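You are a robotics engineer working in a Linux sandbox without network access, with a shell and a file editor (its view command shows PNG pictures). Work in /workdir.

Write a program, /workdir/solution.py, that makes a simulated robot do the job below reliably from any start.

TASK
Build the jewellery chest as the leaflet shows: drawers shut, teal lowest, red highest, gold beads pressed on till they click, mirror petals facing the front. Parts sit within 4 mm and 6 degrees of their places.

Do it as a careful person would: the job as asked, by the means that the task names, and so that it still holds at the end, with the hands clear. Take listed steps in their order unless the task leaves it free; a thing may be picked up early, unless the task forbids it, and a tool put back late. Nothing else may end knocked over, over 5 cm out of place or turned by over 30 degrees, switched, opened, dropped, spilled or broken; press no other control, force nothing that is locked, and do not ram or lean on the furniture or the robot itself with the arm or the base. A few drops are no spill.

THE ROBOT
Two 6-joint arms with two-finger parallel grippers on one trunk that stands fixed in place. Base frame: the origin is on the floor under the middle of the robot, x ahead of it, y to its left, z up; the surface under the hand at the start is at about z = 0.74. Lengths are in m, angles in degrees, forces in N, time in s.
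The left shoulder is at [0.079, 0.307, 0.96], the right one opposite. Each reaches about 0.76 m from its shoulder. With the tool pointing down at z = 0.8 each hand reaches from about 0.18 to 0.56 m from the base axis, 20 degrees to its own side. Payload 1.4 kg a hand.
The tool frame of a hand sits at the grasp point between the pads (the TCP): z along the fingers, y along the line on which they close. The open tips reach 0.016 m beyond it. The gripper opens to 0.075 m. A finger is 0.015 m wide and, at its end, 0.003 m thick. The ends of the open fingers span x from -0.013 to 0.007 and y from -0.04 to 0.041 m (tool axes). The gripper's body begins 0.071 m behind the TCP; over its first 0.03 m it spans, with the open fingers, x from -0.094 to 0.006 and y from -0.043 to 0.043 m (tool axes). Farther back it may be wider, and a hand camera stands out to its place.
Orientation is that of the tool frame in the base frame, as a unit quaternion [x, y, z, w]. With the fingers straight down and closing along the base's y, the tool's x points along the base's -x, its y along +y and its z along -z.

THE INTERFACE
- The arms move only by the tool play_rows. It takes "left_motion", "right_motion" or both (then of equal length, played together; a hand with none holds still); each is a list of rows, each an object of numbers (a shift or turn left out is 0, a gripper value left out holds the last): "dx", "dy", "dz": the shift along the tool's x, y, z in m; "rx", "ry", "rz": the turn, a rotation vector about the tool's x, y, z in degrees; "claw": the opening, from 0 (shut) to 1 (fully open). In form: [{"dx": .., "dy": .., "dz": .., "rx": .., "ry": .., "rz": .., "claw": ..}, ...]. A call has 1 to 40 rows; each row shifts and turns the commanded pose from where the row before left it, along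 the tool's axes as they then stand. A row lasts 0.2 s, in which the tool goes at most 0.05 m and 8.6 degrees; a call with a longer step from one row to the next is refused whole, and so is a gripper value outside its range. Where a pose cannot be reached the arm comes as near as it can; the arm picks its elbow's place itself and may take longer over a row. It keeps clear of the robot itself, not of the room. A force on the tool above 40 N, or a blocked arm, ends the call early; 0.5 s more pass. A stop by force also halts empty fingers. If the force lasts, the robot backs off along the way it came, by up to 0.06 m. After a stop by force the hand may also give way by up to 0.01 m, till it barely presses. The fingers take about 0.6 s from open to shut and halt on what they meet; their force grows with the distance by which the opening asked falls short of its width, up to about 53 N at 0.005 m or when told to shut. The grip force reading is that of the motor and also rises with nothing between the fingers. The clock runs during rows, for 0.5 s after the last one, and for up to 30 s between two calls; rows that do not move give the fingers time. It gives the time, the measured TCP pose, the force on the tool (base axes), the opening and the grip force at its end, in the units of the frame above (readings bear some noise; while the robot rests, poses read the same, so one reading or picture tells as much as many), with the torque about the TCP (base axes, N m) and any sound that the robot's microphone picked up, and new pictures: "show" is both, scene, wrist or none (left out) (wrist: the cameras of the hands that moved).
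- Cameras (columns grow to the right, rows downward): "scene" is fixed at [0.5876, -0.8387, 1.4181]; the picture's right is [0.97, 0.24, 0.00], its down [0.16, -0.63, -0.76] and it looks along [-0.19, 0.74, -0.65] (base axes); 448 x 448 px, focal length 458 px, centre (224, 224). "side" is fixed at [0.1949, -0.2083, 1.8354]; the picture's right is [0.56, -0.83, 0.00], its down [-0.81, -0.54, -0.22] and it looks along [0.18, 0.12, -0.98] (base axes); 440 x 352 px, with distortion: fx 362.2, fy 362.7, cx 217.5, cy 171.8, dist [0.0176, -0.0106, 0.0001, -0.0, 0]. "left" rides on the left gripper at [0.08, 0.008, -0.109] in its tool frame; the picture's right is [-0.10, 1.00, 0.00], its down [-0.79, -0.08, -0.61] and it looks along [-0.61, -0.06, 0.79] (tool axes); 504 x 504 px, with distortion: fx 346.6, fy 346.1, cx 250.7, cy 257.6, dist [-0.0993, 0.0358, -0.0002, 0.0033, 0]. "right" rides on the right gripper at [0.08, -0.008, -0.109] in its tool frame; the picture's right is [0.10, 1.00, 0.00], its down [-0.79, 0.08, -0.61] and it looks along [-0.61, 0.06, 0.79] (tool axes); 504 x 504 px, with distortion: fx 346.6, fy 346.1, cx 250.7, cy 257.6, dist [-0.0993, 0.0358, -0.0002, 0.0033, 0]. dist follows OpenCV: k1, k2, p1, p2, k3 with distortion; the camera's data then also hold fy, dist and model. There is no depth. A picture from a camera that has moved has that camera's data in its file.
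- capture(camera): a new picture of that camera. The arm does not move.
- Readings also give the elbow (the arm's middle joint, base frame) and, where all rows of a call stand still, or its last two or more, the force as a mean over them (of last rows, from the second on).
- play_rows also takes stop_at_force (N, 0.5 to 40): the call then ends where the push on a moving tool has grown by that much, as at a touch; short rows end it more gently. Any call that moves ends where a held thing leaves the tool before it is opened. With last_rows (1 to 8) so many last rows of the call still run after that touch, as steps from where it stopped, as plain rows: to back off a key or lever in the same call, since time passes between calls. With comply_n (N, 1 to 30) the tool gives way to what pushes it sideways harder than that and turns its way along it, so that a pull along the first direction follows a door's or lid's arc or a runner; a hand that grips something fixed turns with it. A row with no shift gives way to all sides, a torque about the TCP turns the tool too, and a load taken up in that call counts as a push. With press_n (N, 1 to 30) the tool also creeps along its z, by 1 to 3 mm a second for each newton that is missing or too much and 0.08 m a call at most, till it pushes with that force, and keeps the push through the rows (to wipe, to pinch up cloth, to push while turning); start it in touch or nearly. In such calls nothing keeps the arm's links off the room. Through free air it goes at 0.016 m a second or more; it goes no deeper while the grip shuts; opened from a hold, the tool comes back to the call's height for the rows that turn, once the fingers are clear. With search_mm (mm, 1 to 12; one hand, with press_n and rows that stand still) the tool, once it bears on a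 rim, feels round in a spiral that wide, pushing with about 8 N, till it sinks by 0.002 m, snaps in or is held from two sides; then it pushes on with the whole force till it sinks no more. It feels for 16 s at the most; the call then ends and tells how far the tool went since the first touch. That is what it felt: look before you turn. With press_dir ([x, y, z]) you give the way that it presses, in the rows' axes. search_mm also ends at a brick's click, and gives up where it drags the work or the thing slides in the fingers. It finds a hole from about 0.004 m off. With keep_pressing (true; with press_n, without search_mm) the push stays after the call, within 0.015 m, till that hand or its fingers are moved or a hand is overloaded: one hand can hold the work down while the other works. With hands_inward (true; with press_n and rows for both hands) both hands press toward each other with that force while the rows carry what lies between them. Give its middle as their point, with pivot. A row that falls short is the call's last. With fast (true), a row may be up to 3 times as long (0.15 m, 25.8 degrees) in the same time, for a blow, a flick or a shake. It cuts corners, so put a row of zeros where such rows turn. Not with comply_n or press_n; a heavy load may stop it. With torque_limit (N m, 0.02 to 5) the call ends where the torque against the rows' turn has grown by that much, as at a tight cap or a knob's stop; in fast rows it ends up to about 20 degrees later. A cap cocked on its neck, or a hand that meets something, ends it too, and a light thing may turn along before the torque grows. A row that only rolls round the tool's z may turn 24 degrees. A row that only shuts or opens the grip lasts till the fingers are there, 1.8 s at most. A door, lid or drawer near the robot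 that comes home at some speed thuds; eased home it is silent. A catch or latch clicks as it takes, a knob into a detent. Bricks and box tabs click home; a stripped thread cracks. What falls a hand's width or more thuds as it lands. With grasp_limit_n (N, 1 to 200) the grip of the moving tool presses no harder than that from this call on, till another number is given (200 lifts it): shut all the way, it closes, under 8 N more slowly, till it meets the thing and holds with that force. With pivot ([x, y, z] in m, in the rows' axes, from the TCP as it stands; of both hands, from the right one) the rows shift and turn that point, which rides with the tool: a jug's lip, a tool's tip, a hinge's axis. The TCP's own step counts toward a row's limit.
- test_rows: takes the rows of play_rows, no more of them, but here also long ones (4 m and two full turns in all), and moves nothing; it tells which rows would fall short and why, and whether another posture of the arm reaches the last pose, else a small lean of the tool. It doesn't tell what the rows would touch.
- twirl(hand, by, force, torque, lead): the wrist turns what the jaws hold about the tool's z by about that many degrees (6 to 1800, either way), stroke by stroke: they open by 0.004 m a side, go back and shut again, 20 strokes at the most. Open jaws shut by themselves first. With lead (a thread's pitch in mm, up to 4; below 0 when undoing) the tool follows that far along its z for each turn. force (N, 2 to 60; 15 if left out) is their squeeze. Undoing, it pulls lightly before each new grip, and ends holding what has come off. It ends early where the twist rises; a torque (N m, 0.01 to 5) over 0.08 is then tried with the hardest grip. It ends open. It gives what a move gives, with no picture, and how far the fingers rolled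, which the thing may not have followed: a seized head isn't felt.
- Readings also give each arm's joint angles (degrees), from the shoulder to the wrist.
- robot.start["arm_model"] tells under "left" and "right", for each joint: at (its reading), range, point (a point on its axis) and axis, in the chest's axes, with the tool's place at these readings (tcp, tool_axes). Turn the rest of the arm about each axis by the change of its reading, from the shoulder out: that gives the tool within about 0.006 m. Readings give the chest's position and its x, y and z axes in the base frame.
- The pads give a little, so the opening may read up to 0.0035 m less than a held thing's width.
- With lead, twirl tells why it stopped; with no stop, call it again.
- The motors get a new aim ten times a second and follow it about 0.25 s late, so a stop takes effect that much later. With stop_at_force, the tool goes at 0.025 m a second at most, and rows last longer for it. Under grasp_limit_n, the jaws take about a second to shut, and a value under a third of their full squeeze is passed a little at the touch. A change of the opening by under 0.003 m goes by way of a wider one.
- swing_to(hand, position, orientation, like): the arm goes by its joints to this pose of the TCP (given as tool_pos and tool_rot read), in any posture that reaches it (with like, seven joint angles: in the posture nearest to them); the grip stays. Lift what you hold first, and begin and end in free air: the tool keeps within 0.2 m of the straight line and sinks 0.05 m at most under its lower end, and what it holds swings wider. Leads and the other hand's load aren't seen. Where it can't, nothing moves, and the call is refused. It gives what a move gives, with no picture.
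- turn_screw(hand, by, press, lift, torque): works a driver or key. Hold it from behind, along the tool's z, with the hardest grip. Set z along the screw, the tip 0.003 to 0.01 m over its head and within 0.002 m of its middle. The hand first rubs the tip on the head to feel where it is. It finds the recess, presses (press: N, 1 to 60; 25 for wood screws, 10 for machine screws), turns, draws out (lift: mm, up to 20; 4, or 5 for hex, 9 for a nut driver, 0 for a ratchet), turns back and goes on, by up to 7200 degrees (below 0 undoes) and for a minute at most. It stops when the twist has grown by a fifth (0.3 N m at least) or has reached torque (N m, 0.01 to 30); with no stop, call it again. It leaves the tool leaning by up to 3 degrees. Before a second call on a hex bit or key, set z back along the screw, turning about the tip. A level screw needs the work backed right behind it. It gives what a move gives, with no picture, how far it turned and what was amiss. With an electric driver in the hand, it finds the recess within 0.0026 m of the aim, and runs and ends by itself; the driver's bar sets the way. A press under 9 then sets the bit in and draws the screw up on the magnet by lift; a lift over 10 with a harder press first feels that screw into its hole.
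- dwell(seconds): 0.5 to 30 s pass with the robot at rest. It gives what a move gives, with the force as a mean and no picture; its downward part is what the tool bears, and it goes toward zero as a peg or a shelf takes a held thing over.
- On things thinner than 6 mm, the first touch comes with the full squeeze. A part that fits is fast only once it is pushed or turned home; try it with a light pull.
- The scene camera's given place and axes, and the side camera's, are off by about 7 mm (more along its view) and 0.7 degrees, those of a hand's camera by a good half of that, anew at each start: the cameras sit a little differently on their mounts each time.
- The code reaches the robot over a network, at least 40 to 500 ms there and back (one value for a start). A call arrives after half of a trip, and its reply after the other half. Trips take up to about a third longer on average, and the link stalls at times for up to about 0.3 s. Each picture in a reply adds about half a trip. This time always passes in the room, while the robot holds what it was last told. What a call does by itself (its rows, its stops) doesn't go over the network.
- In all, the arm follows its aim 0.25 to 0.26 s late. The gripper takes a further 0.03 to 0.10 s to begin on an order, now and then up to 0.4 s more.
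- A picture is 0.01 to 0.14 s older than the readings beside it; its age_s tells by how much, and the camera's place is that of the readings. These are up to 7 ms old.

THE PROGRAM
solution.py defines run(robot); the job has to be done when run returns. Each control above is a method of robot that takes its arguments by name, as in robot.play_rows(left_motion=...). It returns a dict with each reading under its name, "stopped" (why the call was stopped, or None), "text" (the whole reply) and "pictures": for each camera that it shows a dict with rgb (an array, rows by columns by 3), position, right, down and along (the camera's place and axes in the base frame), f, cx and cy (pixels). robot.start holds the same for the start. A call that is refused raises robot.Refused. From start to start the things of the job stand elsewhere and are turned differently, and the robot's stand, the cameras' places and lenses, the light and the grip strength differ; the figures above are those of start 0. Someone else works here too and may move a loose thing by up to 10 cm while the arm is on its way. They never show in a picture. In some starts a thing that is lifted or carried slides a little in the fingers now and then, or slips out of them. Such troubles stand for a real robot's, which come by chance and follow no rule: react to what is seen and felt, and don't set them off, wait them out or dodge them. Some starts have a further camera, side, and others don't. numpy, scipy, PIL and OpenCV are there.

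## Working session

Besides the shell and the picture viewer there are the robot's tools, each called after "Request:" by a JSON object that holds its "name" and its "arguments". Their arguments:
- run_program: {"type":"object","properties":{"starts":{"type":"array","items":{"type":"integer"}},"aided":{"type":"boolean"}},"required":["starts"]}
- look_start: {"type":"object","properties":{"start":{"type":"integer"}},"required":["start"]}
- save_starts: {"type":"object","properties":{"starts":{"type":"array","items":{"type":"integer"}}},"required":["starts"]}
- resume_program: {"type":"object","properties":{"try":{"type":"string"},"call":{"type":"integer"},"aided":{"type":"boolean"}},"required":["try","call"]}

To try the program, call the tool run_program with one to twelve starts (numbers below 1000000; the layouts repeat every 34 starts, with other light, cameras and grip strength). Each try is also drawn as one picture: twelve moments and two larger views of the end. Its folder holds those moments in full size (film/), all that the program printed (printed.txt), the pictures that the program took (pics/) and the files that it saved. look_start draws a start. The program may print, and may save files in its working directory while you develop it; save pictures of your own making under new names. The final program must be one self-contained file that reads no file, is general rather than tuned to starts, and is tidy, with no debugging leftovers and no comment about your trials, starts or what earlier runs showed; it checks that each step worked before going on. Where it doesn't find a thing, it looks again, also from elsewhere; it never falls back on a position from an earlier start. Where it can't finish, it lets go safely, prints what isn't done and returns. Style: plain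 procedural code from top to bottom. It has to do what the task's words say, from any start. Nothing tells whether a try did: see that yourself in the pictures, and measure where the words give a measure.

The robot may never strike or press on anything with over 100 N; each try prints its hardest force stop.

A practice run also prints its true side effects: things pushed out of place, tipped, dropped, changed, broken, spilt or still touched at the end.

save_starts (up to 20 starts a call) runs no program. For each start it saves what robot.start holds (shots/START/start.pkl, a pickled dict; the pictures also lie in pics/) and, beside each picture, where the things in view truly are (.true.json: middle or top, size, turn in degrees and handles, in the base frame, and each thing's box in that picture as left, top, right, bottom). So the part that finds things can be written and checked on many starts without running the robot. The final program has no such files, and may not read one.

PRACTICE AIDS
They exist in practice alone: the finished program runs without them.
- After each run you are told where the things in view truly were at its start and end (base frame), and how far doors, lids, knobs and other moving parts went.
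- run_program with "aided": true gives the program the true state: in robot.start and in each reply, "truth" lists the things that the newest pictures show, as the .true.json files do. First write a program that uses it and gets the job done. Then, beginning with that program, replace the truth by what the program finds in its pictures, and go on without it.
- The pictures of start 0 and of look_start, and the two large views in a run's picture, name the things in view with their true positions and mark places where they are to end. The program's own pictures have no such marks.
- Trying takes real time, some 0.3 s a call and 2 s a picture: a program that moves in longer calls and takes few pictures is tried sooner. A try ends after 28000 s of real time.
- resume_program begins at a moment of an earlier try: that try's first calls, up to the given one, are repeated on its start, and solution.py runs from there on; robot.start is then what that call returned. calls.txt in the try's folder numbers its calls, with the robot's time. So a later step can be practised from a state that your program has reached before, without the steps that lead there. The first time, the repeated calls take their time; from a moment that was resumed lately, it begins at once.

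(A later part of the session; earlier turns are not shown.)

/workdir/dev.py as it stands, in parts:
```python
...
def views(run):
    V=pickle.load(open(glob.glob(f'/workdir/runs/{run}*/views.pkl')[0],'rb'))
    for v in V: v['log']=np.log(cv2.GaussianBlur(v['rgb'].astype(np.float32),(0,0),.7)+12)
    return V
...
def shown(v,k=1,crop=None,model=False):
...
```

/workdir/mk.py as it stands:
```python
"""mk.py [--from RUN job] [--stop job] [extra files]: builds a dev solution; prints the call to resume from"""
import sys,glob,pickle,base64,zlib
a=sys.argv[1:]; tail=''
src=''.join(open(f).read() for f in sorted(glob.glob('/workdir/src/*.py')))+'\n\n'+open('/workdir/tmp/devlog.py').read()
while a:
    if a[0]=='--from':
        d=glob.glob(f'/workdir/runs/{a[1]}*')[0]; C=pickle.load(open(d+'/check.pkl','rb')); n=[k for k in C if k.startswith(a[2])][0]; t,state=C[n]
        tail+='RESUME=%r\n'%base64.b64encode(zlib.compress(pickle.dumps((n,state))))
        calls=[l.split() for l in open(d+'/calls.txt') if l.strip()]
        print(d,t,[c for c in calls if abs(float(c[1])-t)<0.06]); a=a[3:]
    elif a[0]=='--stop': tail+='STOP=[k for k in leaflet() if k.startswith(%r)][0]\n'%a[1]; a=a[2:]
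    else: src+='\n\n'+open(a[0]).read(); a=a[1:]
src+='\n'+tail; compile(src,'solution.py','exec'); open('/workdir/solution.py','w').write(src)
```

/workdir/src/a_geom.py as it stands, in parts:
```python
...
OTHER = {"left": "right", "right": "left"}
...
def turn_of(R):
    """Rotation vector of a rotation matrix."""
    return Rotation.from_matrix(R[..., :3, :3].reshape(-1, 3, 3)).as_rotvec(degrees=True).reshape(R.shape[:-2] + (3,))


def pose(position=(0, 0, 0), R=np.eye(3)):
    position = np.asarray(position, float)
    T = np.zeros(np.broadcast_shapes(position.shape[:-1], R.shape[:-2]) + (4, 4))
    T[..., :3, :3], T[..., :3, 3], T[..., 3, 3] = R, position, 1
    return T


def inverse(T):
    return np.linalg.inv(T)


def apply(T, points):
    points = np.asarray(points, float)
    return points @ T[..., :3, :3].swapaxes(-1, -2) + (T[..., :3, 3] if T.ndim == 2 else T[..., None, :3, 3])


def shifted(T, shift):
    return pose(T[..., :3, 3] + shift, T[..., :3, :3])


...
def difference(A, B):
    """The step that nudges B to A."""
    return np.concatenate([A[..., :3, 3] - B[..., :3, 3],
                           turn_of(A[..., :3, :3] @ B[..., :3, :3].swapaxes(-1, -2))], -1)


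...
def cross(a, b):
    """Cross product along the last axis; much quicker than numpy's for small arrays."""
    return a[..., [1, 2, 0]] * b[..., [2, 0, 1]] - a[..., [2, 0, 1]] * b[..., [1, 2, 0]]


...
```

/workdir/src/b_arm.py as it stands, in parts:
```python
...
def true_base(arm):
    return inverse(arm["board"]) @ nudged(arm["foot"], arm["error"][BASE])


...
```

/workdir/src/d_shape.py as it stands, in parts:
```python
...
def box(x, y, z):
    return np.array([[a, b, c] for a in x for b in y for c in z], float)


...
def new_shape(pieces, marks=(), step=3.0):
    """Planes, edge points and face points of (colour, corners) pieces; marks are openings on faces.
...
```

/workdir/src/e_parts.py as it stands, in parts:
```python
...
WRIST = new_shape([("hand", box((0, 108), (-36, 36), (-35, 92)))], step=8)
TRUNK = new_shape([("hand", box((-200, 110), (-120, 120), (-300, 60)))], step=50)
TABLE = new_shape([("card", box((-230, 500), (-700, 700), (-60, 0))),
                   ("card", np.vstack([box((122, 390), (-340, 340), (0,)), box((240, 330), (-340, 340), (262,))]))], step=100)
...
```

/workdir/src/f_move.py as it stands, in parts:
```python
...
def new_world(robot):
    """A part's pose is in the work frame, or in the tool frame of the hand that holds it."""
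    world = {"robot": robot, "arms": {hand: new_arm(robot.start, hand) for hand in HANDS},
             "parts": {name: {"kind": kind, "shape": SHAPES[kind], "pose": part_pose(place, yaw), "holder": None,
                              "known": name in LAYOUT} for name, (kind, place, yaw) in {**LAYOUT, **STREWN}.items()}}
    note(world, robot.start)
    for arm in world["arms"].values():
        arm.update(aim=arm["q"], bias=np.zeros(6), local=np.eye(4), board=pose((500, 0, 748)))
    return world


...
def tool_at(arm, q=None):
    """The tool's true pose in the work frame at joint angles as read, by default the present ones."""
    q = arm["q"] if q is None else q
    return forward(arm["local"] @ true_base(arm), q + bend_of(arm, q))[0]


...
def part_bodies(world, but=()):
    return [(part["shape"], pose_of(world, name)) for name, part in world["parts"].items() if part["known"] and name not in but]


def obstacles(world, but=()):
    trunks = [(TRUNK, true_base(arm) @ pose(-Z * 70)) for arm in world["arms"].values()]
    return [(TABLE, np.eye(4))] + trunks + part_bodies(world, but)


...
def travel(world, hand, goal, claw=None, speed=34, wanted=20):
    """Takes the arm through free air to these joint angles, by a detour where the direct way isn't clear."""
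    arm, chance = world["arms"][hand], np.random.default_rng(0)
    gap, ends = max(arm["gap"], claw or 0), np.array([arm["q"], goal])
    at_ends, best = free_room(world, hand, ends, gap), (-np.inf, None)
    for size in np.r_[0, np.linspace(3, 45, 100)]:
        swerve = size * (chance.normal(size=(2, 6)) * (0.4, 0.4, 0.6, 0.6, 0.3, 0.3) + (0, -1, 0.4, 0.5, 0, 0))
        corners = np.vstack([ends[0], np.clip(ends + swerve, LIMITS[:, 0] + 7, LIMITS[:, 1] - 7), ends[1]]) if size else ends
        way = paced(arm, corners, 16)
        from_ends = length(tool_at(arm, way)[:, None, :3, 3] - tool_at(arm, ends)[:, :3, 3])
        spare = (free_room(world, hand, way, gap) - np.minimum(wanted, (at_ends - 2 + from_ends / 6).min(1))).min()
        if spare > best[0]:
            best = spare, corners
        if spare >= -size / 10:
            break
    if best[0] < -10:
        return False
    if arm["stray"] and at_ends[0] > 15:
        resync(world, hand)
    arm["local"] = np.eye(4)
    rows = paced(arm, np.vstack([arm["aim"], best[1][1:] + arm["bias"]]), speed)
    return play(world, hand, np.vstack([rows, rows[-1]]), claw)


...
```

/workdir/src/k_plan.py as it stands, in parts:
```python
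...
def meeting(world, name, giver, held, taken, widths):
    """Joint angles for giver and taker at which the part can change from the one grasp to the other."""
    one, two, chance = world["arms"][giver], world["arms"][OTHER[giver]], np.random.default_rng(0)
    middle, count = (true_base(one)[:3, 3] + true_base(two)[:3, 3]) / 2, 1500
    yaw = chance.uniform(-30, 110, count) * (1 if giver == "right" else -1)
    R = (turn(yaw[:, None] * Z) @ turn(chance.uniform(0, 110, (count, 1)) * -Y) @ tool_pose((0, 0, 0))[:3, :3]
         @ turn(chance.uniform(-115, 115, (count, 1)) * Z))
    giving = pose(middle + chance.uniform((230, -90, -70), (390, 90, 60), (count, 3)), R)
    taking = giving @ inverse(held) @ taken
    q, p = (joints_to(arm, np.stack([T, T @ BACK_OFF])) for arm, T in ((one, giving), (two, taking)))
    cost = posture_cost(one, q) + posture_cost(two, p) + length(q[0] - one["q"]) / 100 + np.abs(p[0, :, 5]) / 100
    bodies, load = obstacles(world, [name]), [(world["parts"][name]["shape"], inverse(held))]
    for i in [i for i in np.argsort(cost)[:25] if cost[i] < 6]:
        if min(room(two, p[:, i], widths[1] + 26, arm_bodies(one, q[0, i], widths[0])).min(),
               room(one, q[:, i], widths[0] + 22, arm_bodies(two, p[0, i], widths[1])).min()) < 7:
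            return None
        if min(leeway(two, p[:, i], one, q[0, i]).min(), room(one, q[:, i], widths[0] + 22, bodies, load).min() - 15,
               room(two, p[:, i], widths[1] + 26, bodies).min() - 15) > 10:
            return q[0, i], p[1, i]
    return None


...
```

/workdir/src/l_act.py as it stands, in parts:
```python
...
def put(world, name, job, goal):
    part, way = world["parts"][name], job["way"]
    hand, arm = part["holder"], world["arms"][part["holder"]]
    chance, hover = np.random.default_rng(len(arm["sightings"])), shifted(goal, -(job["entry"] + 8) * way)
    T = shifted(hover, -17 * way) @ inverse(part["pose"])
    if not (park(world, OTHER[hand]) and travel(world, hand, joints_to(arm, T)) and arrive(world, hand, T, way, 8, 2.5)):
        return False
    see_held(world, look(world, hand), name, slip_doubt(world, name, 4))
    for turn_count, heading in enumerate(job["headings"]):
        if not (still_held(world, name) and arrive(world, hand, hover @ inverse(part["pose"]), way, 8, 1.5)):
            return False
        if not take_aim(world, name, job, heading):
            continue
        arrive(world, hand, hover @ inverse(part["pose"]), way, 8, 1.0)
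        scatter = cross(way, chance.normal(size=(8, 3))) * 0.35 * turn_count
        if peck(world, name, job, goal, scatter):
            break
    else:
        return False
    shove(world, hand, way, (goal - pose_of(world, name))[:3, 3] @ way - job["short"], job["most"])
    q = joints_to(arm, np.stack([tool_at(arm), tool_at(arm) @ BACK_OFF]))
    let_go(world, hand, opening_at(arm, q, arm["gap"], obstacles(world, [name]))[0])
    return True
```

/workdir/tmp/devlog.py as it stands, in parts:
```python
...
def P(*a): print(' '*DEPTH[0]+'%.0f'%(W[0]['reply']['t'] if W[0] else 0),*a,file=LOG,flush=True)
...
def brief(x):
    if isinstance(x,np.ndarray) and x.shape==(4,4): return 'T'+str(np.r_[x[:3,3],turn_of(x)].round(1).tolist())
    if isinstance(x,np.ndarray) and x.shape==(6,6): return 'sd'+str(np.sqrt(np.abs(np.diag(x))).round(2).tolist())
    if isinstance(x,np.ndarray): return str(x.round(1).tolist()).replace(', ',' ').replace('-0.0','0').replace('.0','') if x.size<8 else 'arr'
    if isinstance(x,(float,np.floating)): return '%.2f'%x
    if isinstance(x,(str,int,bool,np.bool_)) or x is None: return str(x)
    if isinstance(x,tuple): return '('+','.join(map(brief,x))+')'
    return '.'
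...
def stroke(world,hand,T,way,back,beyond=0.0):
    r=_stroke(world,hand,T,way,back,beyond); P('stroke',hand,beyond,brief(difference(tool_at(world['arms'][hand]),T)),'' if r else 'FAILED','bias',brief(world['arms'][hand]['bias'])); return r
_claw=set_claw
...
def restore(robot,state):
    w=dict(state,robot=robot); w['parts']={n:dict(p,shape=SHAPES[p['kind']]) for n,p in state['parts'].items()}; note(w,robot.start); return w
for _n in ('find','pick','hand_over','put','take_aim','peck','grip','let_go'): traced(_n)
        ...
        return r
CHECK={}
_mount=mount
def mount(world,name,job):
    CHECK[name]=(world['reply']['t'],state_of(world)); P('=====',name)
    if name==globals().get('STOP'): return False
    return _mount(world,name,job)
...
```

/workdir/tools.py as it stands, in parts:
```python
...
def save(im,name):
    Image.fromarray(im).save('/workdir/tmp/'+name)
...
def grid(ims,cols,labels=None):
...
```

View /workdir/tmp/a.png

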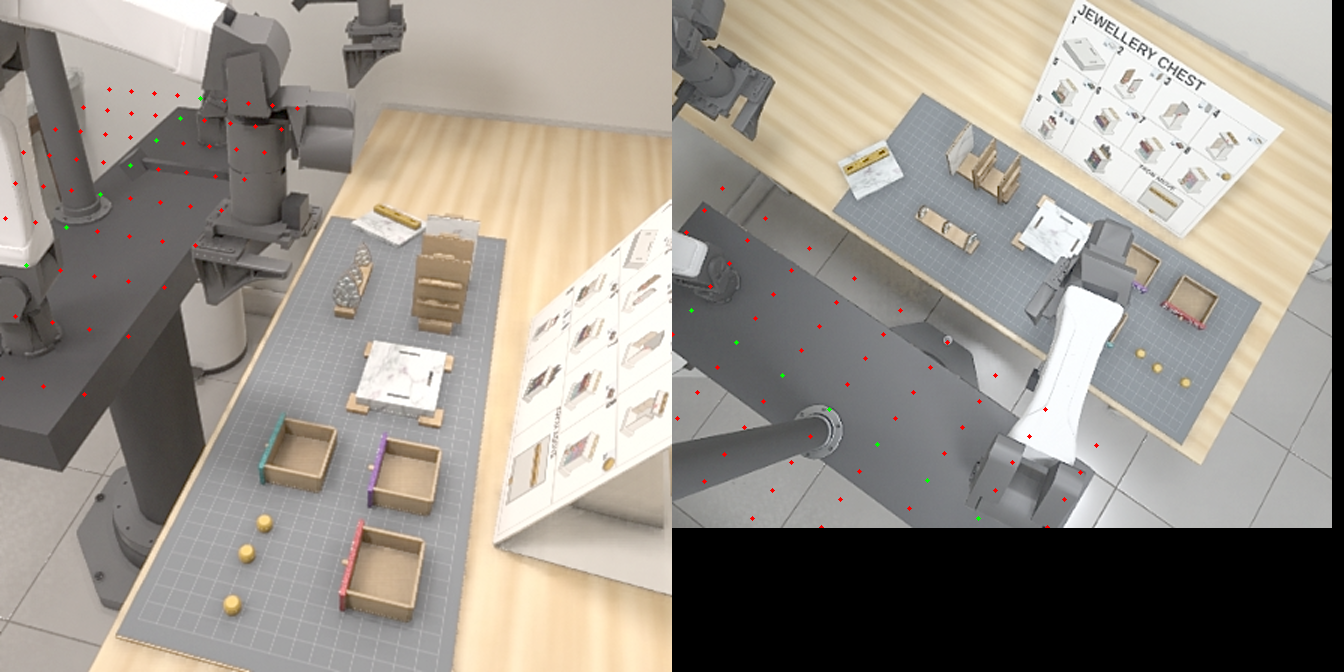

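```bash
cd /workdir; python - <<'E'
p='src/e_parts.py'; s=open(p).read()
s=s.replace('''TRUNK = new_shape([("hand", box((-200, 110), (-120, 120), (-300, 60)))], step=50)''','''TRUNK = new_shape([("hand", box((-200, 100), (-430, 430), (-300, -60))), ("hand", box((-200, 0), (-130, 130), (-60, 800)))]
                  + [("hand", box((-90, 90), (y - 90, y + 90), (-60, 30))) for y in (-300, 300)], step=100)''')
open(p,'w').write(s)
p='src/f_move.py'; s=open(p).read()
s=s.replace('''    trunks = [(TRUNK, true_base(arm) @ pose(-Z * 70)) for arm in world["arms"].values()]
    return [(TABLE, np.eye(4))] + trunks + part_bodies(world, but)''','''    return [(TABLE, np.eye(4)), (TRUNK, pose(between_arms(world)))] + part_bodies(world, but)''')
s=s.replace('''def obstacles(''','''def between_arms(world):
    return np.mean([true_base(arm)[:3, 3] for arm in world["arms"].values()], 0)


def obstacles(''')
s=s.replace('''world = {"robot": robot, "arms"''','''world = {"robot": robot, "chance": np.random.default_rng(0), "arms"''')
s=s.replace('''    arm, chance = world["arms"][hand], np.random.default_rng(0)
    gap, ends''','''    arm, chance = world["arms"][hand], world["chance"]
    gap, ends''')
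open(p,'w').write(s)
p='src/k_plan.py'; s=open(p).read()
s=s.replace('''    one, two, chance = world["arms"][giver], world["arms"][OTHER[giver]], np.random.default_rng(0)
    middle, count = (true_base(one)[:3, 3] + true_base(two)[:3, 3]) / 2, 1500''','''    one, two, chance, count = world["arms"][giver], world["arms"][OTHER[giver]], world["chance"], 1500''')
s=s.replace("giving = pose(middle + chance","giving = pose(between_arms(world) + chance")
s=s.replace("+ np.abs(p[0, :, 5]) / 100\n","+ np.abs(p[0, :, 5]) / 100\n    cost += np.maximum(np.abs(p[1, :, 0]) - 60, 0) / 10\n")
open(p,'w').write(s)
p='src/l_act.py'; s=open(p).read()
s=s.replace('''    chance, hover = np.random.default_rng(len(arm["sightings"])), shifted(goal, -(job["entry"] + 8) * way)''','''    hover = shifted(goal, -(job["entry"] + 8) * way)''').replace("cross(way, chance.normal","cross(way, world[\"chance\"].normal")
open(p,'w').write(s)
p='tmp/devlog.py'; s=open(p).read()
s=s.replace("w=dict(state,robot=robot);","w={'chance':np.random.default_rng(0),**state,'robot':robot};")
s=s.replace("P('stroke',hand,beyond,brief(difference(tool_at(world['arms'][hand]),T)),'' if r else 'FAILED','bias',brief(world['arms'][hand]['bias'])); return r","""n,job=CUR; Tn=tool_at(world['arms'][hand])
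    tip=apply(Tn@inverse(T),job['mouth'])-job['mouth'] if beyond else None
    P('stroke',hand[0],brief(difference(Tn,T)),'' if r else 'FAILED',*(['tip',brief(tip)] if beyond else [])); return r""")
s=s.replace("CHECK={}","CHECK={}; CUR=[None,None]").replace("    if name==globals().get('STOP')","    CUR[:]=name,job\n    if name==globals().get('STOP')")
s=s.replace("return 'sd'+str(np.sqrt(np.abs(np.diag(x))).round(2).tolist())","return 'sd'+brief(np.sqrt(np.abs(np.diag(x))))").replace("return 'T'+str(np.r_[x[:3,3],turn_of(x)].round(1).tolist())","return 'T'+brief(np.r_[x[:3,3],turn_of(x)])")
open(p,'w').write(s)
E
python mk.py --from 018 top --stop teal
```

```text
/workdir/runs/018_start0 289.7 [['139', '289.7', 's', 'play_rows']]
```

Request:
{"name": "resume_program", "arguments": {"try": "018_start0", "call": 139}}

```text
start 0: the program ran to its end; ended at 686 s after 174 calls; force stops 0; side effects: chest top is still touched; picture: runs/019_start0/film.png
truly, at the start (base frame, m): chest side panel middle [0.53, -0.018, 0.816], turned 0.0 degrees; chest side panel middle [0.53, 0.04, 0.816], turned 0.0 degrees; chest back panel middle [0.53, 0.101, 0.816], turned 0.0 degrees; marble chest top middle [0.409, 0.253, 0.759], turned -28.0 degrees; teal chest drawer middle [0.403, -0.315, 0.765], turned -90.0 degrees; purple chest drawer middle [0.533, -0.315, 0.765], turned -90.0 degrees; red chest drawer middle [0.533, -0.445, 0.765], turned -90.0 degrees; tall crest petal middle [0.391, -0.016, 0.791], turned 0.0 degrees; short crest petal middle [0.39, 0.042, 0.779], turned 0.0 degrees; short crest petal middle [0.39, 0.1, 0.779], turned 0.0 degrees; gold drawer bead middle [0.395, -0.415, 0.755], turned -90.0 degrees; gold drawer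 bead middle [0.389, -0.456, 0.755], turned -72.0 degrees; gold drawer bead middle [0.395, -0.515, 0.755], turned -90.0 degrees; grey project board middle [0.455, -0.15, 0.753], turned -90.0 degrees; marble chest plinth middle [0.503, -0.15, 0.759], turned -90.0 degrees
truly, at the end (base frame, m): chest side panel middle [0.505, -0.109, 0.82], turned 0.0 degrees; chest side panel middle [0.505, -0.189, 0.82], turned 180.0 degrees; chest back panel middle [0.54, -0.149, 0.82], turned 90.0 degrees; marble chest top middle [0.307, -0.394, 1.075], turned 158.0 degrees; teal chest drawer middle [0.403, -0.315, 0.765], turned -90.0 degrees; purple chest drawer middle [0.533, -0.315, 0.765], turned -90.0 degrees; red chest drawer middle [0.533, -0.445, 0.765], turned -90.0 degrees; tall crest petal middle [0.391, -0.016, 0.791], turned 0.0 degrees; short crest petal middle [0.39, 0.042, 0.779], turned 0.0 degrees; short crest petal middle [0.39, 0.1, 0.779], turned 0.0 degrees; gold drawer bead middle [0.395, -0.415, 0.755], turned -90.0 degrees; gold drawer bead middle [0.389, -0.456, 0.755], turned -72.0 degrees; gold drawer bead middle [0.395, -0.515, 0.755], turned -90.0 degrees
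Not done: top
```

```bash
cd /workdir; cat runs/019*/log.txt | cut -c1-150
```

```text
290 ===== top
290 > find top
 303 look#0 left True [-0.5 -1 0.9 0 0.1 -0.1] tool [-110 396.4 105.9]
 303 fit#0 ['top'] moved [-0.6 0.3 0.6 0.2 -0.1 0] sd[0.2 0.1 0.3 0.4 0.4 0.1] sup 0.91
303 plan top 1.2s [('left', 18, 0, 28, 0.0, -0.0, -1.0, 18), ('right', -36, 1, 6, 0.9, -0.5, 0.0, 11)]
303 > pick top
 308 stroke l [-2.4 2.1 -2.3 0.4 0.3 0.2] 
 310 stroke l [-0.6 -0.1 -0.3 0 0.1 0.1] 
 310 look#1 left True [-0.2 -0.8 0.6 -0.1 -0.1 -0.1] tool [-87.8 416.1 74.5]
 310 fit#1 ['top'] moved [0 0.2 1 -0.1 0.1 0.1] sd[0.1 0.1 0.3 0.3 0.3 0.1] sup 0.93
 310 > grip top 40.00
  313 stroke l [-1.2 -0.1 0.8 0.1 0.2 -0.2] 
  316 stroke l [-0.5 0.8 -1.2 0 -0.1 -0.2] 
  318 stroke l [0.3 -0.1 -0.2 -0.1 -0.1 0.3] 
  319 claw left 0.00 -> 17.30
321 > hand_over top
 324 look#2 left True [0.8 1.5 0.2 0 0 0] tool [-80.4 224.2 172.2]
 324 fit#2 ['top'] moved [1.4 0.8 0.8 -0.4 -0.4 0.4] sd[0.1 0.2 0.1 0.2 0.2 0.2] sup 0.86
 333 stroke r [3.8 5.6 2.9 -0.7 0.2 0.1] 
 335 stroke r [0.4 1.1 2.7 0.5 -0.6 -0.1] 
 337 stroke r [0.7 -1.1 0.5 0.1 0.3 -0.2] 
 337 look#3 right True [-1.2 1.2 1.2 -0.2 0.1 0.3] tool [-146.7 167.8 220.7]
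 337 fit#3 ['top'] moved [0.2 1.8 -2.8 0 0.2 -0.5] sd[0.4 0.8 1 0.1 0.4 0.3] sup 0.94
 337 > grip top 37.00
  340 stroke r [0.5 -0.1 0.5 0.1 -0.1 0] 
  341 claw right 0.00 -> 9.50
 341 > let_go left 39.30
  344 claw left 39.30 -> 39.10
350 > put top T[0 0 130.5 0 0 0]
 355 stroke r [-1.9 -0.2 -1 0.3 -0.4 0] 
 355 look#4 right True [1.1 -2.3 -0.1 0.1 0.2 -0.1] tool [-37.9 -0.9 166.5]
 355 fit#4 ['top'] moved [4.8 -2.6 0 0.5 -1 0.8] sd[1.1 0.3 0.1 0.2 0.2 0.3] sup 0.79
 358 stroke r [-0.5 -0.1 1 0.2 0 0] 
 358 > take_aim top 0
  366 look#5 left False None tool [19.5 75.2 240.7]
  366 look#6 right True [1.1 -2.3 0.7 0 0.2 0] tool [-41.8 3.9 153]
  366 fit#6 ['plinth'] moved [1.1 0.8 -0.2 -0.1 0 -0.4] sd[0.4 0.2 0.1 0.1 0.2 0.2] sup 0.88
  366 fit#6 ['top'] moved [1.4 -0.4 0 0.1 -0.3 0.3] sd[1.1 0.3 0.1 0.1 0.2 0.4] sup 0.84
  366 fit#5 ['plinth'] moved [-2 -1.1 -0.2 0 -0.1 -0.3] sd[0.7 0.7 0.5 0.2 0.2 0.3] sup 0.88
  366 fit#5 ['top'] moved [-0.8 1.1 -1 -0.5 0.1 0] sd[0.3 0.5 0.3 0.2 0.2 0.3] sup 0.47
 370 stroke r [-0.5 -0.7 1.4 0.1 -0.2 -0.1] 
 371 stroke r [-0.8 0.6 -1.5 0.1 0 -0.3] 
 373 stroke r [-0.1 -0.2 -0.5 0 0.2 0.1] 
 373 > peck top T[0 0 130.5 0 0 0] arr
  375 stroke r [0.1 0.9 -1.3 0.3 -0.6 -0.1]  tip [0.2 0.9 -0.9]
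  377 stroke r [-0.4 0.5 -1.4 0.5 -0.6 0.1]  tip [-0.3 0.6 -0.9]
  379 stroke r [0.2 0.3 -1.5 0.7 -0.9 -0.1]  tip [0.3 0.4 -0.8]
  381 stroke r [0.3 0.2 -1.4 0.7 -0.9 0.2]  tip [0.4 0.5 -0.8]
  383 stroke r [0.5 0.4 -1.1 0.6 -0.7 0.2]  tip [0.6 0.6 -0.6]
  385 stroke r [-0.7 -1.5 -1.4 1 -1.1 -0.1]  tip [-0.6 -1.5 -0.6]
  387 stroke r [-0.3 -0.5 -1.4 0.4 -0.7 -0.1]  tip [-0.2 -0.5 -0.9]
  389 stroke r [-0.4 0 -1.3 0.5 -0.7 0.1]  tip [-0.3 0.2 -0.8]
 389 < peck False 
 391 stroke r [-0.6 0.4 -0.5 -0.1 -0.3 0.1] 
 391 > take_aim top -60
  393 look#7 left False None tool [18.9 72.6 239.1]
  393 look#8 right True [1.1 -2 1 0.1 0.3 0] tool [-41.6 5.4 152.3]
  393 fit#8 ['plinth'] moved [1.5 0.8 -0.3 -0.1 0 -0.5] sd[0.4 0.2 0.1 0.1 0.2 0.2] sup 0.88
  393 fit#8 ['top'] moved [0.7 1.8 1.1 0.2 -0.4 0.7] sd[1.2 0.4 0.1 0.2 0.2 0.8] sup 0.82
  393 fit#7 ['plinth'] moved [-2.2 -1.1 -0.1 0.1 -0.1 -0.4] sd[0.7 0.8 0.6 0.2 0.2 0.4] sup 0.92
  393 fit#7 ['top'] moved [-0.1 0.2 0 -0.2 0 -0.9] sd[0.3 0.5 0.3 0.2 0.2 0.3] sup 0.53
 396 stroke r [-1 -0.6 0.9 -0.3 0.3 0.1] 
 398 stroke r [0.1 0.7 -1.2 0.3 -0.2 0] 
 400 stroke r [-0.4 -0.6 0 0 -0.1 0.1] 
 400 > peck top T[0 0 130.5 0 0 0] arr
  402 stroke r [0.3 0.6 -0.1 1 -1 -0.1]  tip [0.5 0.6 0.7]
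  404 stroke r [0.5 0.3 -0.1 0.8 -0.8 0]  tip [0.6 0.4 0.5]
  406 stroke r [0.6 0.2 -0.5 1 -1.1 -0.2]  tip [0.7 0.2 0.3]
  408 stroke r [0.3 -0.1 -0.4 1.1 -1.2 -0.2]  tip [0.5 -0.1 0.5]
  410 stroke r [0.2 0.3 -0.5 1 -1.2 -0.1]  tip [0.3 0.3 0.4]
  412 stroke r [0.2 0.4 -0.6 1 -1.2 -0.3]  tip [0.3 0.3 0.2]
  414 stroke r [-0.3 0.5 -0.7 1.1 -1.4 -0.2]  tip [-0.1 0.4 0.3]
  416 stroke r [0.1 0.5 -0.5 1 -1.2 -0.1]  tip [0.3 0.5 0.4]
 416 < peck False 
 418 stroke r [-1.8 -1.2 -1.4 0.2 -0.2 -0.1] 
 420 stroke r [0.7 0.1 0.5 -0.1 0.2 0] 
 420 > take_aim top 60
  427 look#9 left False None tool [-155 132.8 354.9]
  427 look#10 right True [0.7 -1.7 0.4 0.1 0.1 0.1] tool [-40.3 3.6 152.6]
  427 fit#10 ['plinth'] moved [1.5 0.7 -0.4 -0.1 0 -0.5] sd[0.4 0.2 0.1 0.1 0.2 0.2] sup 0.89
  427 fit#10 ['top'] moved [0.9 0.3 0 0.1 -0.1 -1.2] sd[1.1 0.4 0.1 0.2 0.1 1] sup 0.88
  427 fit#9 ['plinth'] moved [1.8 -0.5 0.9 -0.1 0 0.7] sd[0.7 0.6 0.8 0.2 0.2 0.7] sup 0.87
  427 fit#9 ['top'] moved [-0.6 1.1 -0.7 -0.1 0.1 -0.6] sd[0.6 0.4 0.5 0.2 0.2 0.5] sup 0.45
 427 < take_aim False cpu 5.1
 430 stroke r [0.1 0.1 0 -0.2 0.1 -0.1] 
 430 > take_aim top 0
  440 look#11 left False None tool [21.4 75.6 243.2]
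  440 look#12 right True [0.9 -0.8 0.6 0.1 0.2 0] tool [-41.4 2 152.1]
  440 fit#12 ['plinth'] moved [1.5 0.8 -0.2 -0.1 0.1 -0.6] sd[0.4 0.2 0.2 0.1 0.2 0.2] sup 0.90
  440 fit#12 ['top'] moved [1.3 -2.8 -0.1 -0.1 0 -2.2] sd[1 0.3 0.1 0.2 0.1 0.5] sup 0.87
  440 fit#11 ['plinth'] moved [-2.7 -1.4 -0.7 0.1 0 -1.6] sd[0.7 0.7 0.5 0.2 0.2 0.4] sup 0.94
  440 fit#11 ['top'] moved [0.3 0 0.1 0 0 -0.4] sd[0.3 0.5 0.3 0.2 0.2 0.3] sup 0.35
 440 < take_aim False cpu 7.4
440 < put False cpu 21.5
440 plan top 0.2s [('right', -45, 1, 7, 0.9, -0.5, -0.0, 9)]
440 > put top T[0 0 130.5 0 0 0]
 449 stroke r [-0.1 -0.4 -0.5 -0.1 -0.1 -0.2] 
 449 look#13 right True [0.8 -1.5 0.4 0.2 0.1 0.1] tool [-44.5 0.5 168.9]
 449 fit#13 ['top'] moved [0.8 0.1 0 0 0 -0.7] sd[1.1 0.3 0.1 0.2 0.1 1] sup 0.92
 451 stroke r [-0.7 -0.4 0.8 0 0 -0.2] 
 451 > take_aim top 0
  460 look#14 left False None tool [19.5 74.7 242.2]
  460 look#15 right True [0.8 -1 0.4 0 0.2 -0.1] tool [-46.2 -0.1 152.8]
  460 fit#15 ['plinth'] moved [1.5 0.6 -0.1 -0.1 0.1 -0.9] sd[0.4 0.2 0.2 0.1 0.2 0.2] sup 0.91
  460 fit#15 ['top'] moved [0.2 0 0 0 0 -0.2] sd[1.1 0.3 0.1 0.2 0.1 0.9] sup 0.92
  460 fit#14 ['plinth'] moved [-2.1 -1.3 -0.2 0.1 0 -0.5] sd[0.7 0.8 0.6 0.2 0.2 0.4] sup 0.76
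  460 fit#14 ['top'] moved [-0.6 0 -0.1 0 0.1 0.4] sd[0.2 0.5 0.3 0.2 0.2 0.3] sup 0.39
 460 < take_aim False cpu 5.8
 464 stroke r [-0.6 0.1 -0.3 0.1 -0.1 0.2] 
 464 > take_aim top -60
  467 look#16 left False None tool [-23.4 54.4 237.8]
  467 look#17 right True [1 -0.8 0.4 0 0.2 0] tool [-44.6 2.8 152]
  467 fit#17 ['plinth'] moved [1.5 0.7 -0.2 -0.2 0 -0.8] sd[0.4 0.2 0.1 0.1 0.2 0.2] sup 0.89
  467 fit#17 ['top'] moved [-0.2 0.1 0 -0.1 0 -0.3] sd[1 0.3 0.1 0.2 0.1 0.8] sup 0.94
  467 fit#16 ['plinth'] moved [-1.5 -0.6 -0.1 0.1 -0.2 -0.1] sd[0.2 0.6 0.3 0.2 0.1 0.1] sup 0.94
  467 fit#16 ['top'] moved [-0.6 0.1 -0.1 0 0.1 0.1] sd[0.3 0.5 0.3 0.2 0.2 0.3] sup 0.33
 467 < take_aim False 
 470 stroke r [0.4 1.5 -0.2 -0.1 0.2 0.7] 
 472 stroke r [0.1 -1 0.1 0 -0.3 -0.3] 
 472 > take_aim top 60
  480 look#18 left True [-2.7 6 1.4 -0.7 0 -0.8] tool [-157.4 130.6 349.5]
  480 look#19 right True [0.3 -1.5 0 0.2 0.1 0] tool [-44.3 1.1 152.4]
  480 fit#19 ['plinth'] moved [1.6 0.6 -0.1 -0.2 0 -0.7] sd[0.4 0.2 0.2 0.1 0.2 0.2] sup 0.89
  480 fit#19 ['top'] moved [0.1 -0.1 0 0 0 0.2] sd[1 0.3 0.1 0.2 0.1 0.6] sup 0.93
  480 fit#18 ['plinth'] moved [1.3 -0.1 0 0 0.1 0.5] sd[0.7 0.5 0.6 0.2 0.2 0.6] sup 0.90
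  480 fit#18 ['top'] moved [1.7 -0.7 0.9 0 -0.1 0.2] sd[0.7 0.4 0.5 0.2 0.2 0.5] sup 0.38
 480 < take_aim False cpu 5.9
 484 stroke r [0.5 0.3 0.3 -0.3 0.4 -0.1] 
 484 > take_aim top 0
  490 look#20 left False None tool [23.5 78.5 244.5]
  490 look#21 right True [0.7 -1.3 0.5 0.1 0.1 0.1] tool [-43.4 2.9 152.8]
  490 fit#21 ['plinth'] moved [1.6 0.7 -0.1 -0.1 0 -0.8] sd[0.4 0.2 0.2 0.1 0.2 0.2] sup 0.90
  490 fit#21 ['top'] moved [0 0 0 0 0 0.1] sd[1.1 0.3 0.1 0.2 0.1 0.9] sup 0.90
  490 fit#20 ['plinth'] moved [-2 -1.6 0.1 0.1 -0.1 0.1] sd[0.7 0.8 0.6 0.2 0.2 0.7] sup 0.95
  490 fit#20 ['top'] moved [-0.4 0.2 -0.2 -0.1 0 0.3] sd[0.2 0.5 0.3 0.2 0.2 0.2] sup 0.40
 490 < take_aim False cpu 4.8
490 < put False cpu 19.3
490 plan top 0.2s [('right', -46, 1, 7, 0.9, -0.4, -0.0, 9)]
490 > put top T[0 0 130.5 0 0 0]
 500 stroke r [-0.7 -0.8 0.5 0.3 -0.3 -0.1] 
 500 look#22 right True [0.6 -1.1 0.4 0 0.1 0] tool [-46.3 -0.7 169.9]
 500 fit#22 ['top'] moved [0 0.1 0 0 0 -0.3] sd[1 0.3 0.1 0.2 0.1 0.9] sup 0.94
 502 stroke r [-0.4 -0.8 0.5 0.1 -0.1 -0.5] 
 502 > take_aim top 0
  509 look#23 left False None tool [21.3 75.7 242.1]
  509 look#24 right True [0.7 -0.5 0.5 0 0.1 0] tool [-46 -0.2 153]
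  509 fit#24 ['plinth'] moved [1.4 0.5 -0.1 -0.1 0 -0.9] sd[0.4 0.1 0.2 0.1 0.2 0.2] sup 0.92
  509 fit#24 ['top'] moved [0.4 0 0 0 0 0.1] sd[1.1 0.3 0.1 0.2 0.1 0.9] sup 0.93
  509 fit#23 ['plinth'] moved [-1.8 -1 0.7 0.1 -0.1 0.5] sd[0.7 0.7 0.4 0.2 0.2 0.5] sup 0.89
  509 fit#23 ['top'] moved [-0.9 0.1 -0.9 -0.1 0.1 0.9] sd[0.3 0.5 0.3 0.2 0.2 0.3] sup 0.41
 509 < take_aim False cpu 3.6
 512 stroke r [-0.3 -0.9 -0.8 0.2 -0.3 0] 
 512 > take_aim top -60
  514 look#25 left False None tool [-24.9 54.7 237.1]
  514 look#26 right True [0.5 -0.1 0.3 0 0.1 0] tool [-44.6 1.2 151.3]
  514 fit#26 ['plinth'] moved [1.5 0.6 -0.2 -0.1 0.1 -0.7] sd[0.4 0.2 0.2 0.1 0.2 0.2] sup 0.90
  514 fit#26 ['top'] moved [0.3 0 0 0 0 -0.2] sd[1 0.3 0.1 0.2 0.1 0.8] sup 0.91
  514 fit#25 ['plinth'] moved [-2 -0.9 0.4 0.1 -0.3 -0.2] sd[0.2 0.6 0.3 0.2 0.1 0.1] sup 0.95
  514 fit#25 ['top'] moved [-1.4 0.1 -0.1 0 0.1 0.3] sd[0.3 0.5 0.3 0.2 0.2 0.3] sup 0.38
 514 < take_aim False 
 518 stroke r [0.1 0.1 -0.8 0 -0.2 0] 
 518 > take_aim top 60
  524 look#27 left True [2.7 -0.7 10.3 -0.1 0.9 0.1] tool [-154 133.6 352.9]
  524 look#28 right True [0.3 -1 0.2 0 0 0.1] tool [-44.4 1 151.2]
  524 fit#28 ['plinth'] moved [1.4 0.5 -0.2 -0.1 0.1 -0.7] sd[0.4 0.2 0.2 0.1 0.2 0.2] sup 0.86
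  524 fit#28 ['top'] moved [-0.3 0 0 0 0 -0.1] sd[1 0.3 0.1 0.2 0.1 0.7] sup 0.93
  524 fit#27 ['plinth'] moved [0.3 -0.1 -0.1 0 0 -0.1] sd[0.7 0.5 0.6 0.2 0.2 0.6] sup 0.86
  524 fit#27 ['top'] moved [0.4 -0.4 0.2 0 0 -0.1] sd[0.7 0.4 0.5 0.2 0.2 0.5] sup 0.30
 524 < take_aim False cpu 3.9
 528 stroke r [0.1 -0.8 0.5 -0.1 0.3 0] 
 528 > take_aim top 0
  535 look#29 left False None tool [16.1 72.2 239.9]
  535 look#30 right True [0.8 -1.2 0.4 0.1 0.1 0.2] tool [-44.3 1.1 153]
  535 fit#30 ['plinth'] moved [1.4 0.6 -0.1 -0.2 0 -0.9] sd[0.4 0.2 0.2 0.1 0.2 0.2] sup 0.90
  535 fit#30 ['top'] moved [-0.5 0 0 0 0 0.3] sd[1 0.3 0.1 0.2 0.1 0.9] sup 0.93
  535 fit#29 ['plinth'] moved [0.2 0.8 -0.3 0 0 -0.3] sd[0.7 0.7 0.6 0.2 0.2 0.3] sup 0.76
  535 fit#29 ['top'] moved [-1.3 0 -0.2 0.1 0.1 1.1] sd[0.3 0.5 0.3 0.2 0.2 0.3] sup 0.39
 535 < take_aim False cpu 5.4
535 < put False cpu 14.9
535 plan top 0.2s [('right', -46, 0, 7, 0.9, -0.4, -0.0, 9)]
535 > put top T[0 0 130.5 0 0 0]
 544 stroke r [0.1 -0.1 -0.5 -0.3 0.3 -0.2] 
 544 look#31 right True [0 -0.6 0.1 0.2 0 0] tool [-45.6 0.3 169]
 544 fit#31 ['top'] moved [-0.4 -0.2 0 0 0 0.9] sd[1 0.3 0.1 0.2 0.1 0.6] sup 0.92
 546 stroke r [-0.8 -0.2 0.2 0.2 -0.1 -0.1] 
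 546 > take_aim top 0
  554 look#32 left False None tool [20.2 76.5 240.7]
  554 look#33 right True [0.5 -0.9 0.2 0.1 0.1 0.1] tool [-45.7 1.1 152.7]
  554 fit#33 ['plinth'] moved [1.4 0.6 -0.1 -0.1 0.1 -0.7] sd[0.4 0.2 0.2 0.1 0.2 0.2] sup 0.90
  554 fit#33 ['top'] moved [0.4 -3.8 0 0 0 -0.8] sd[1.1 0.4 0.1 0.1 0.2 0.5] sup 0.89
  554 fit#32 ['plinth'] moved [-1.7 -1.3 -0.2 0.1 -0.1 -0.4] sd[0.4 0.7 0.4 0.2 0.2 0.2] sup 0.65
  554 fit#32 ['top'] moved [-0.5 0.4 -0.5 0 0 0.1] sd[0.3 0.5 0.3 0.2 0.2 0.3] sup 0.31
 554 < take_aim False cpu 4.5
 558 stroke r [-0.5 0.5 0.4 0 0.1 -0.1] 
 558 > take_aim top -60
  560 look#34 left False None tool [-22.5 54.6 234.9]
  560 look#35 right True [0.8 -0.3 0.1 -0.2 0 0] tool [-44.4 6.6 152.6]
  560 fit#35 ['plinth'] moved [1.6 0.7 -0.2 -0.1 0.1 -0.5] sd[0.4 0.2 0.1 0.1 0.2 0.2] sup 0.93
  560 fit#35 ['top'] moved [-0.7 1 0 0.1 0 1.5] sd[1 0.4 0.1 0.1 0.1 0.5] sup 0.88
  560 fit#34 ['plinth'] moved [-2.2 -1 0.2 0.1 -0.1 0] sd[0.2 0.6 0.3 0.2 0.1 0.1] sup 0.84
  560 fit#34 ['top'] moved [-0.6 0.3 -0.8 0.1 0 0.1] sd[0.3 0.5 0.3 0.2 0.2 0.3] sup 0.37
 560 < take_aim False 
 563 stroke r [-0.4 0.2 -1 0 -0.3 0.1] 
 563 > take_aim top 60
  570 look#36 left True [-0.1 3.8 -5.3 -0.3 -0.4 -0.2] tool [-154.5 133.8 353]
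  570 look#37 right True [0.3 -0.8 0.2 0.1 0.1 0.1] tool [-43.9 6.8 151.3]
  570 fit#37 ['plinth'] moved [1.7 0.7 -0.3 -0.1 0.1 -0.5] sd[0.4 0.2 0.1 0.1 0.2 0.2] sup 0.92
  570 fit#37 ['top'] moved [1.1 -1.2 0 -0.1 0 -1.6] sd[1 0.4 0.1 0.1 0.1 0.5] sup 0.86
  570 fit#36 ['plinth'] moved [-0.5 -0.1 0.2 0 0 0.5] sd[0.7 0.5 0.6 0.2 0.2 0.6] sup 0.61
  570 fit#36 ['top'] moved [-2 1.2 -0.9 0 0.2 0.2] sd[0.7 0.4 0.5 0.2 0.2 0.4] sup 0.42
 570 < take_aim False cpu 4.6
 574 stroke r [-0.2 0.2 0.6 -0.2 0.2 0.1] 
 574 > take_aim top 0
  580 look#38 left False None tool [-22.9 54.9 243.3]
  580 look#39 right True [0.5 0.1 0 -0.1 0.1 -0.1] tool [-44.2 6.3 152.8]
  580 fit#39 ['plinth'] moved [1.6 0.7 -0.2 -0.1 0.1 -0.6] sd[0.4 0.2 0.2 0.1 0.2 0.2] sup 0.91
  580 fit#39 ['top'] moved [-0.2 0.4 0 0 0 0.5] sd[1.1 0.4 0.1 0.1 0.2 0.5] sup 0.91
  580 fit#38 ['plinth'] moved [0 0 0 0 0 0] sd[1.5 1.4 0.7 0.2 0.2 1] sup 0.00
 583 stroke r [0.2 0.7 -1 0.3 -0.2 -0.1] 
 585 stroke r [-0.7 -0.9 0.9 0.1 -0.2 0.1] 
 587 stroke r [0 -0.4 -1.1 -0.4 0.4 0.2] 
 588 stroke r [0.3 -1 -0.2 0 0 -0.1] 
 590 stroke r [-0.5 0.5 -0.9 -0.2 0.2 -0.2] 
 590 > peck top T[0 0 130.5 0 0 0] arr
  592 stroke r [0.1 1.1 -0.3 0.9 -1.1 0]  tip [0.3 1.2 0.5]
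  594 stroke r [0.5 0.3 -0.3 0.9 -0.8 0.1]  tip [0.6 0.5 0.3]
  596 stroke r [-0.1 0 -0.1 0.8 -0.6 -0.1]  tip [-0.1 -0.1 0.3]
  598 stroke r [-0.2 -0.5 -0.4 0.8 -0.8 0]  tip [-0.1 -0.4 0.2]
  600 stroke r [-0.2 -0.7 -0.3 0.5 -0.7 -0.3]  tip [-0.2 -0.8 0.2]
  602 stroke r [0.5 -0.9 -0.6 0.9 -1 -0.1]  tip [0.6 -0.9 0.1]
  604 stroke r [-0.4 0.2 -0.2 0.8 -0.7 -0.1]  tip [-0.3 0.1 0.2]
  606 stroke r [-0.3 0.6 -0.4 0.7 -0.9 -0.2]  tip [-0.2 0.5 0.2]
 606 < peck False 
606 < put False cpu 15.1
606 plan top 0.2s [('right', -46, 5, 7, 0.9, -0.5, -0.0, 9)]
606 > put top T[0 0 130.5 0 0 0]
 614 stroke r [-0.7 -0.2 1 0.1 0 0.2] 
 614 look#40 right True [0.4 -0.7 0.3 0.1 0 0] tool [-46.3 4.2 170.6]
 614 fit#40 ['top'] moved [-0.9 3.5 0 0 0 1.1] sd[1 0.3 0.1 0.1 0.1 0.5] sup 0.90
 616 stroke r [0.3 -0.4 0.8 0.1 -0.1 -0.2] 
 616 > take_aim top 0
  625 look#41 left False None tool [21.1 75.4 240.6]
  625 look#42 right True [0.7 -0.3 0.7 0 0.2 0] tool [-44.8 2.1 153.2]
  625 fit#42 ['plinth'] moved [1.7 0.7 -0.4 -0.2 0.1 -0.6] sd[0.4 0.2 0.2 0.1 0.2 0.2] sup 0.93
  625 fit#42 ['top'] moved [-0.8 -0.3 0 0.1 0 1.3] sd[1 0.3 0.1 0.1 0.1 0.5] sup 0.92
  625 fit#41 ['plinth'] moved [-2 -1.4 0 0.1 -0.1 -0.5] sd[0.7 0.7 0.5 0.2 0.2 0.3] sup 0.80
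  625 fit#41 ['top'] moved [0.4 0 -0.1 0.1 0 0.1] sd[0.3 0.5 0.3 0.2 0.2 0.3] sup 0.34
 625 < take_aim False cpu 5.6
 628 stroke r [0.2 0.2 -1.1 0 -0.1 0.4] 
 628 > take_aim top -60
  631 look#43 left False None tool [-22.7 54.7 235.3]
  631 look#44 right True [0.6 -0.5 0.2 0 0.1 -0.1] tool [-41.8 4.8 150.8]
  631 fit#44 ['plinth'] moved [1.9 0.8 -0.5 -0.2 0.1 -0.4] sd[0.4 0.2 0.2 0.1 0.2 0.2] sup 0.89
  631 fit#44 ['top'] moved [-0.8 -0.4 0 0.1 0 1.7] sd[1.1 0.3 0.1 0.1 0.1 0.4] sup 0.84
  631 fit#43 ['plinth'] moved [3.3 -1 0.3 0.1 -0.1 -0.1] sd[0.2 0.7 0.4 0.2 0.1 0.1] sup 0.78
  631 fit#43 ['top'] moved [-1.4 0.3 -0.5 0.1 0.1 -0.2] sd[0.4 0.6 0.3 0.2 0.2 0.3] sup 0.28
 631 < take_aim False 
 634 stroke r [0.4 0.6 0.4 0.1 0.1 0.1] 
 634 > take_aim top 60
  642 look#45 left False None tool [-150.7 132.2 357]
  642 look#46 right True [0.1 -1 -0.1 0 0 0] tool [-40.8 7.2 152.4]
  642 fit#46 ['plinth'] moved [2 0.6 -0.4 -0.2 0.1 -0.2] sd[0.4 0.2 0.1 0.1 0.2 0.2] sup 0.89
  642 fit#46 ['top'] moved [-0.1 0 0 0 0 0] sd[1 0.3 0.1 0.1 0.1 0.4] sup 0.86
  642 fit#45 ['plinth'] moved [1.8 1.7 0.3 0 0 0.5] sd[0.8 0.7 0.8 0.2 0.2 0.8] sup 0.70
  642 fit#45 ['top'] moved [0.6 -0.3 0.2 0.1 -0.1 0] sd[0.6 0.4 0.5 0.2 0.2 0.3] sup 0.45
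 646 stroke r [0.4 0.7 0.7 -0.2 -0.1 0.3] 
 648 stroke r [-0.7 -0.5 -0.1 0.1 0 -0.2] 
 648 > peck top T[0 0 130.5 0 0 0] arr
  650 stroke r [-0.6 -0.3 0 1.4 -1.1 -0.7]  tip [-0.5 -0.6 0.6]
  652 stroke r [0.7 -1.5 0 1.2 -1.3 -0.8]  tip [0.7 -2 0.9]
  653 stroke r [-0.2 0.7 -0.1 1.2 -1.1 -0.7]  tip [-0.1 0.3 0.6]
  655 stroke r [0.6 1.2 -0.5 1 -1.3 -0.6]  tip [0.6 0.8 0.4]
  657 stroke r [-0.5 0.4 -0.5 1.2 -1.3 -0.6]  tip [-0.4 0 0.4]
  659 stroke r [-0.3 0.8 -0.5 1.1 -1.1 -0.4]  tip [-0.2 0.6 0.3]
  661 stroke r [-0.7 0.5 -0.3 1.2 -1.2 -0.5]  tip [-0.6 0.2 0.5]
  663 stroke r [-0.4 0.3 -0.4 1.1 -1.1 -0.8]  tip [-0.4 -0.2 0.3]
 663 < peck False 
 665 stroke r [0.9 0.6 -2.5 0.1 -0.2 -0.1] 
 667 stroke r [-0.6 -0.5 1.1 -0.1 0.3 0] 
 667 > take_aim top 0
  674 look#47 left False None tool [23.1 73.8 243.2]
  674 look#48 right True [0.3 -0.8 0.4 0.1 0.2 -0.1] tool [-42 6.6 152.9]
  674 fit#48 ['plinth'] moved [1.7 0.8 -0.4 -0.1 0.1 -0.4] sd[0.4 0.2 0.1 0.1 0.2 0.2] sup 0.87
  674 fit#48 ['top'] moved [-0.4 0.3 -0.2 -0.1 0 0] sd[1 0.3 0.1 0.1 0.1 0.4] sup 0.85
  674 fit#47 ['plinth'] moved [0.3 0 0 0 0 0.2] sd[0.7 0.8 0.6 0.2 0.2 0.6] sup 0.95
  674 fit#47 ['top'] moved [0.5 0.1 -0.5 0.1 -0.1 0] sd[0.3 0.5 0.3 0.2 0.2 0.3] sup 0.33
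 674 < take_aim False cpu 5.4
674 < put False cpu 19.3
```

```bash
cd /workdir; python - <<'E'
exec(open('/workdir/dev.py').read())
V=views('019')
save(grid([shown(V[i],1.3) for i in (3,6,5,9)],2),'a.png')
E
```

```text
(no output)
```

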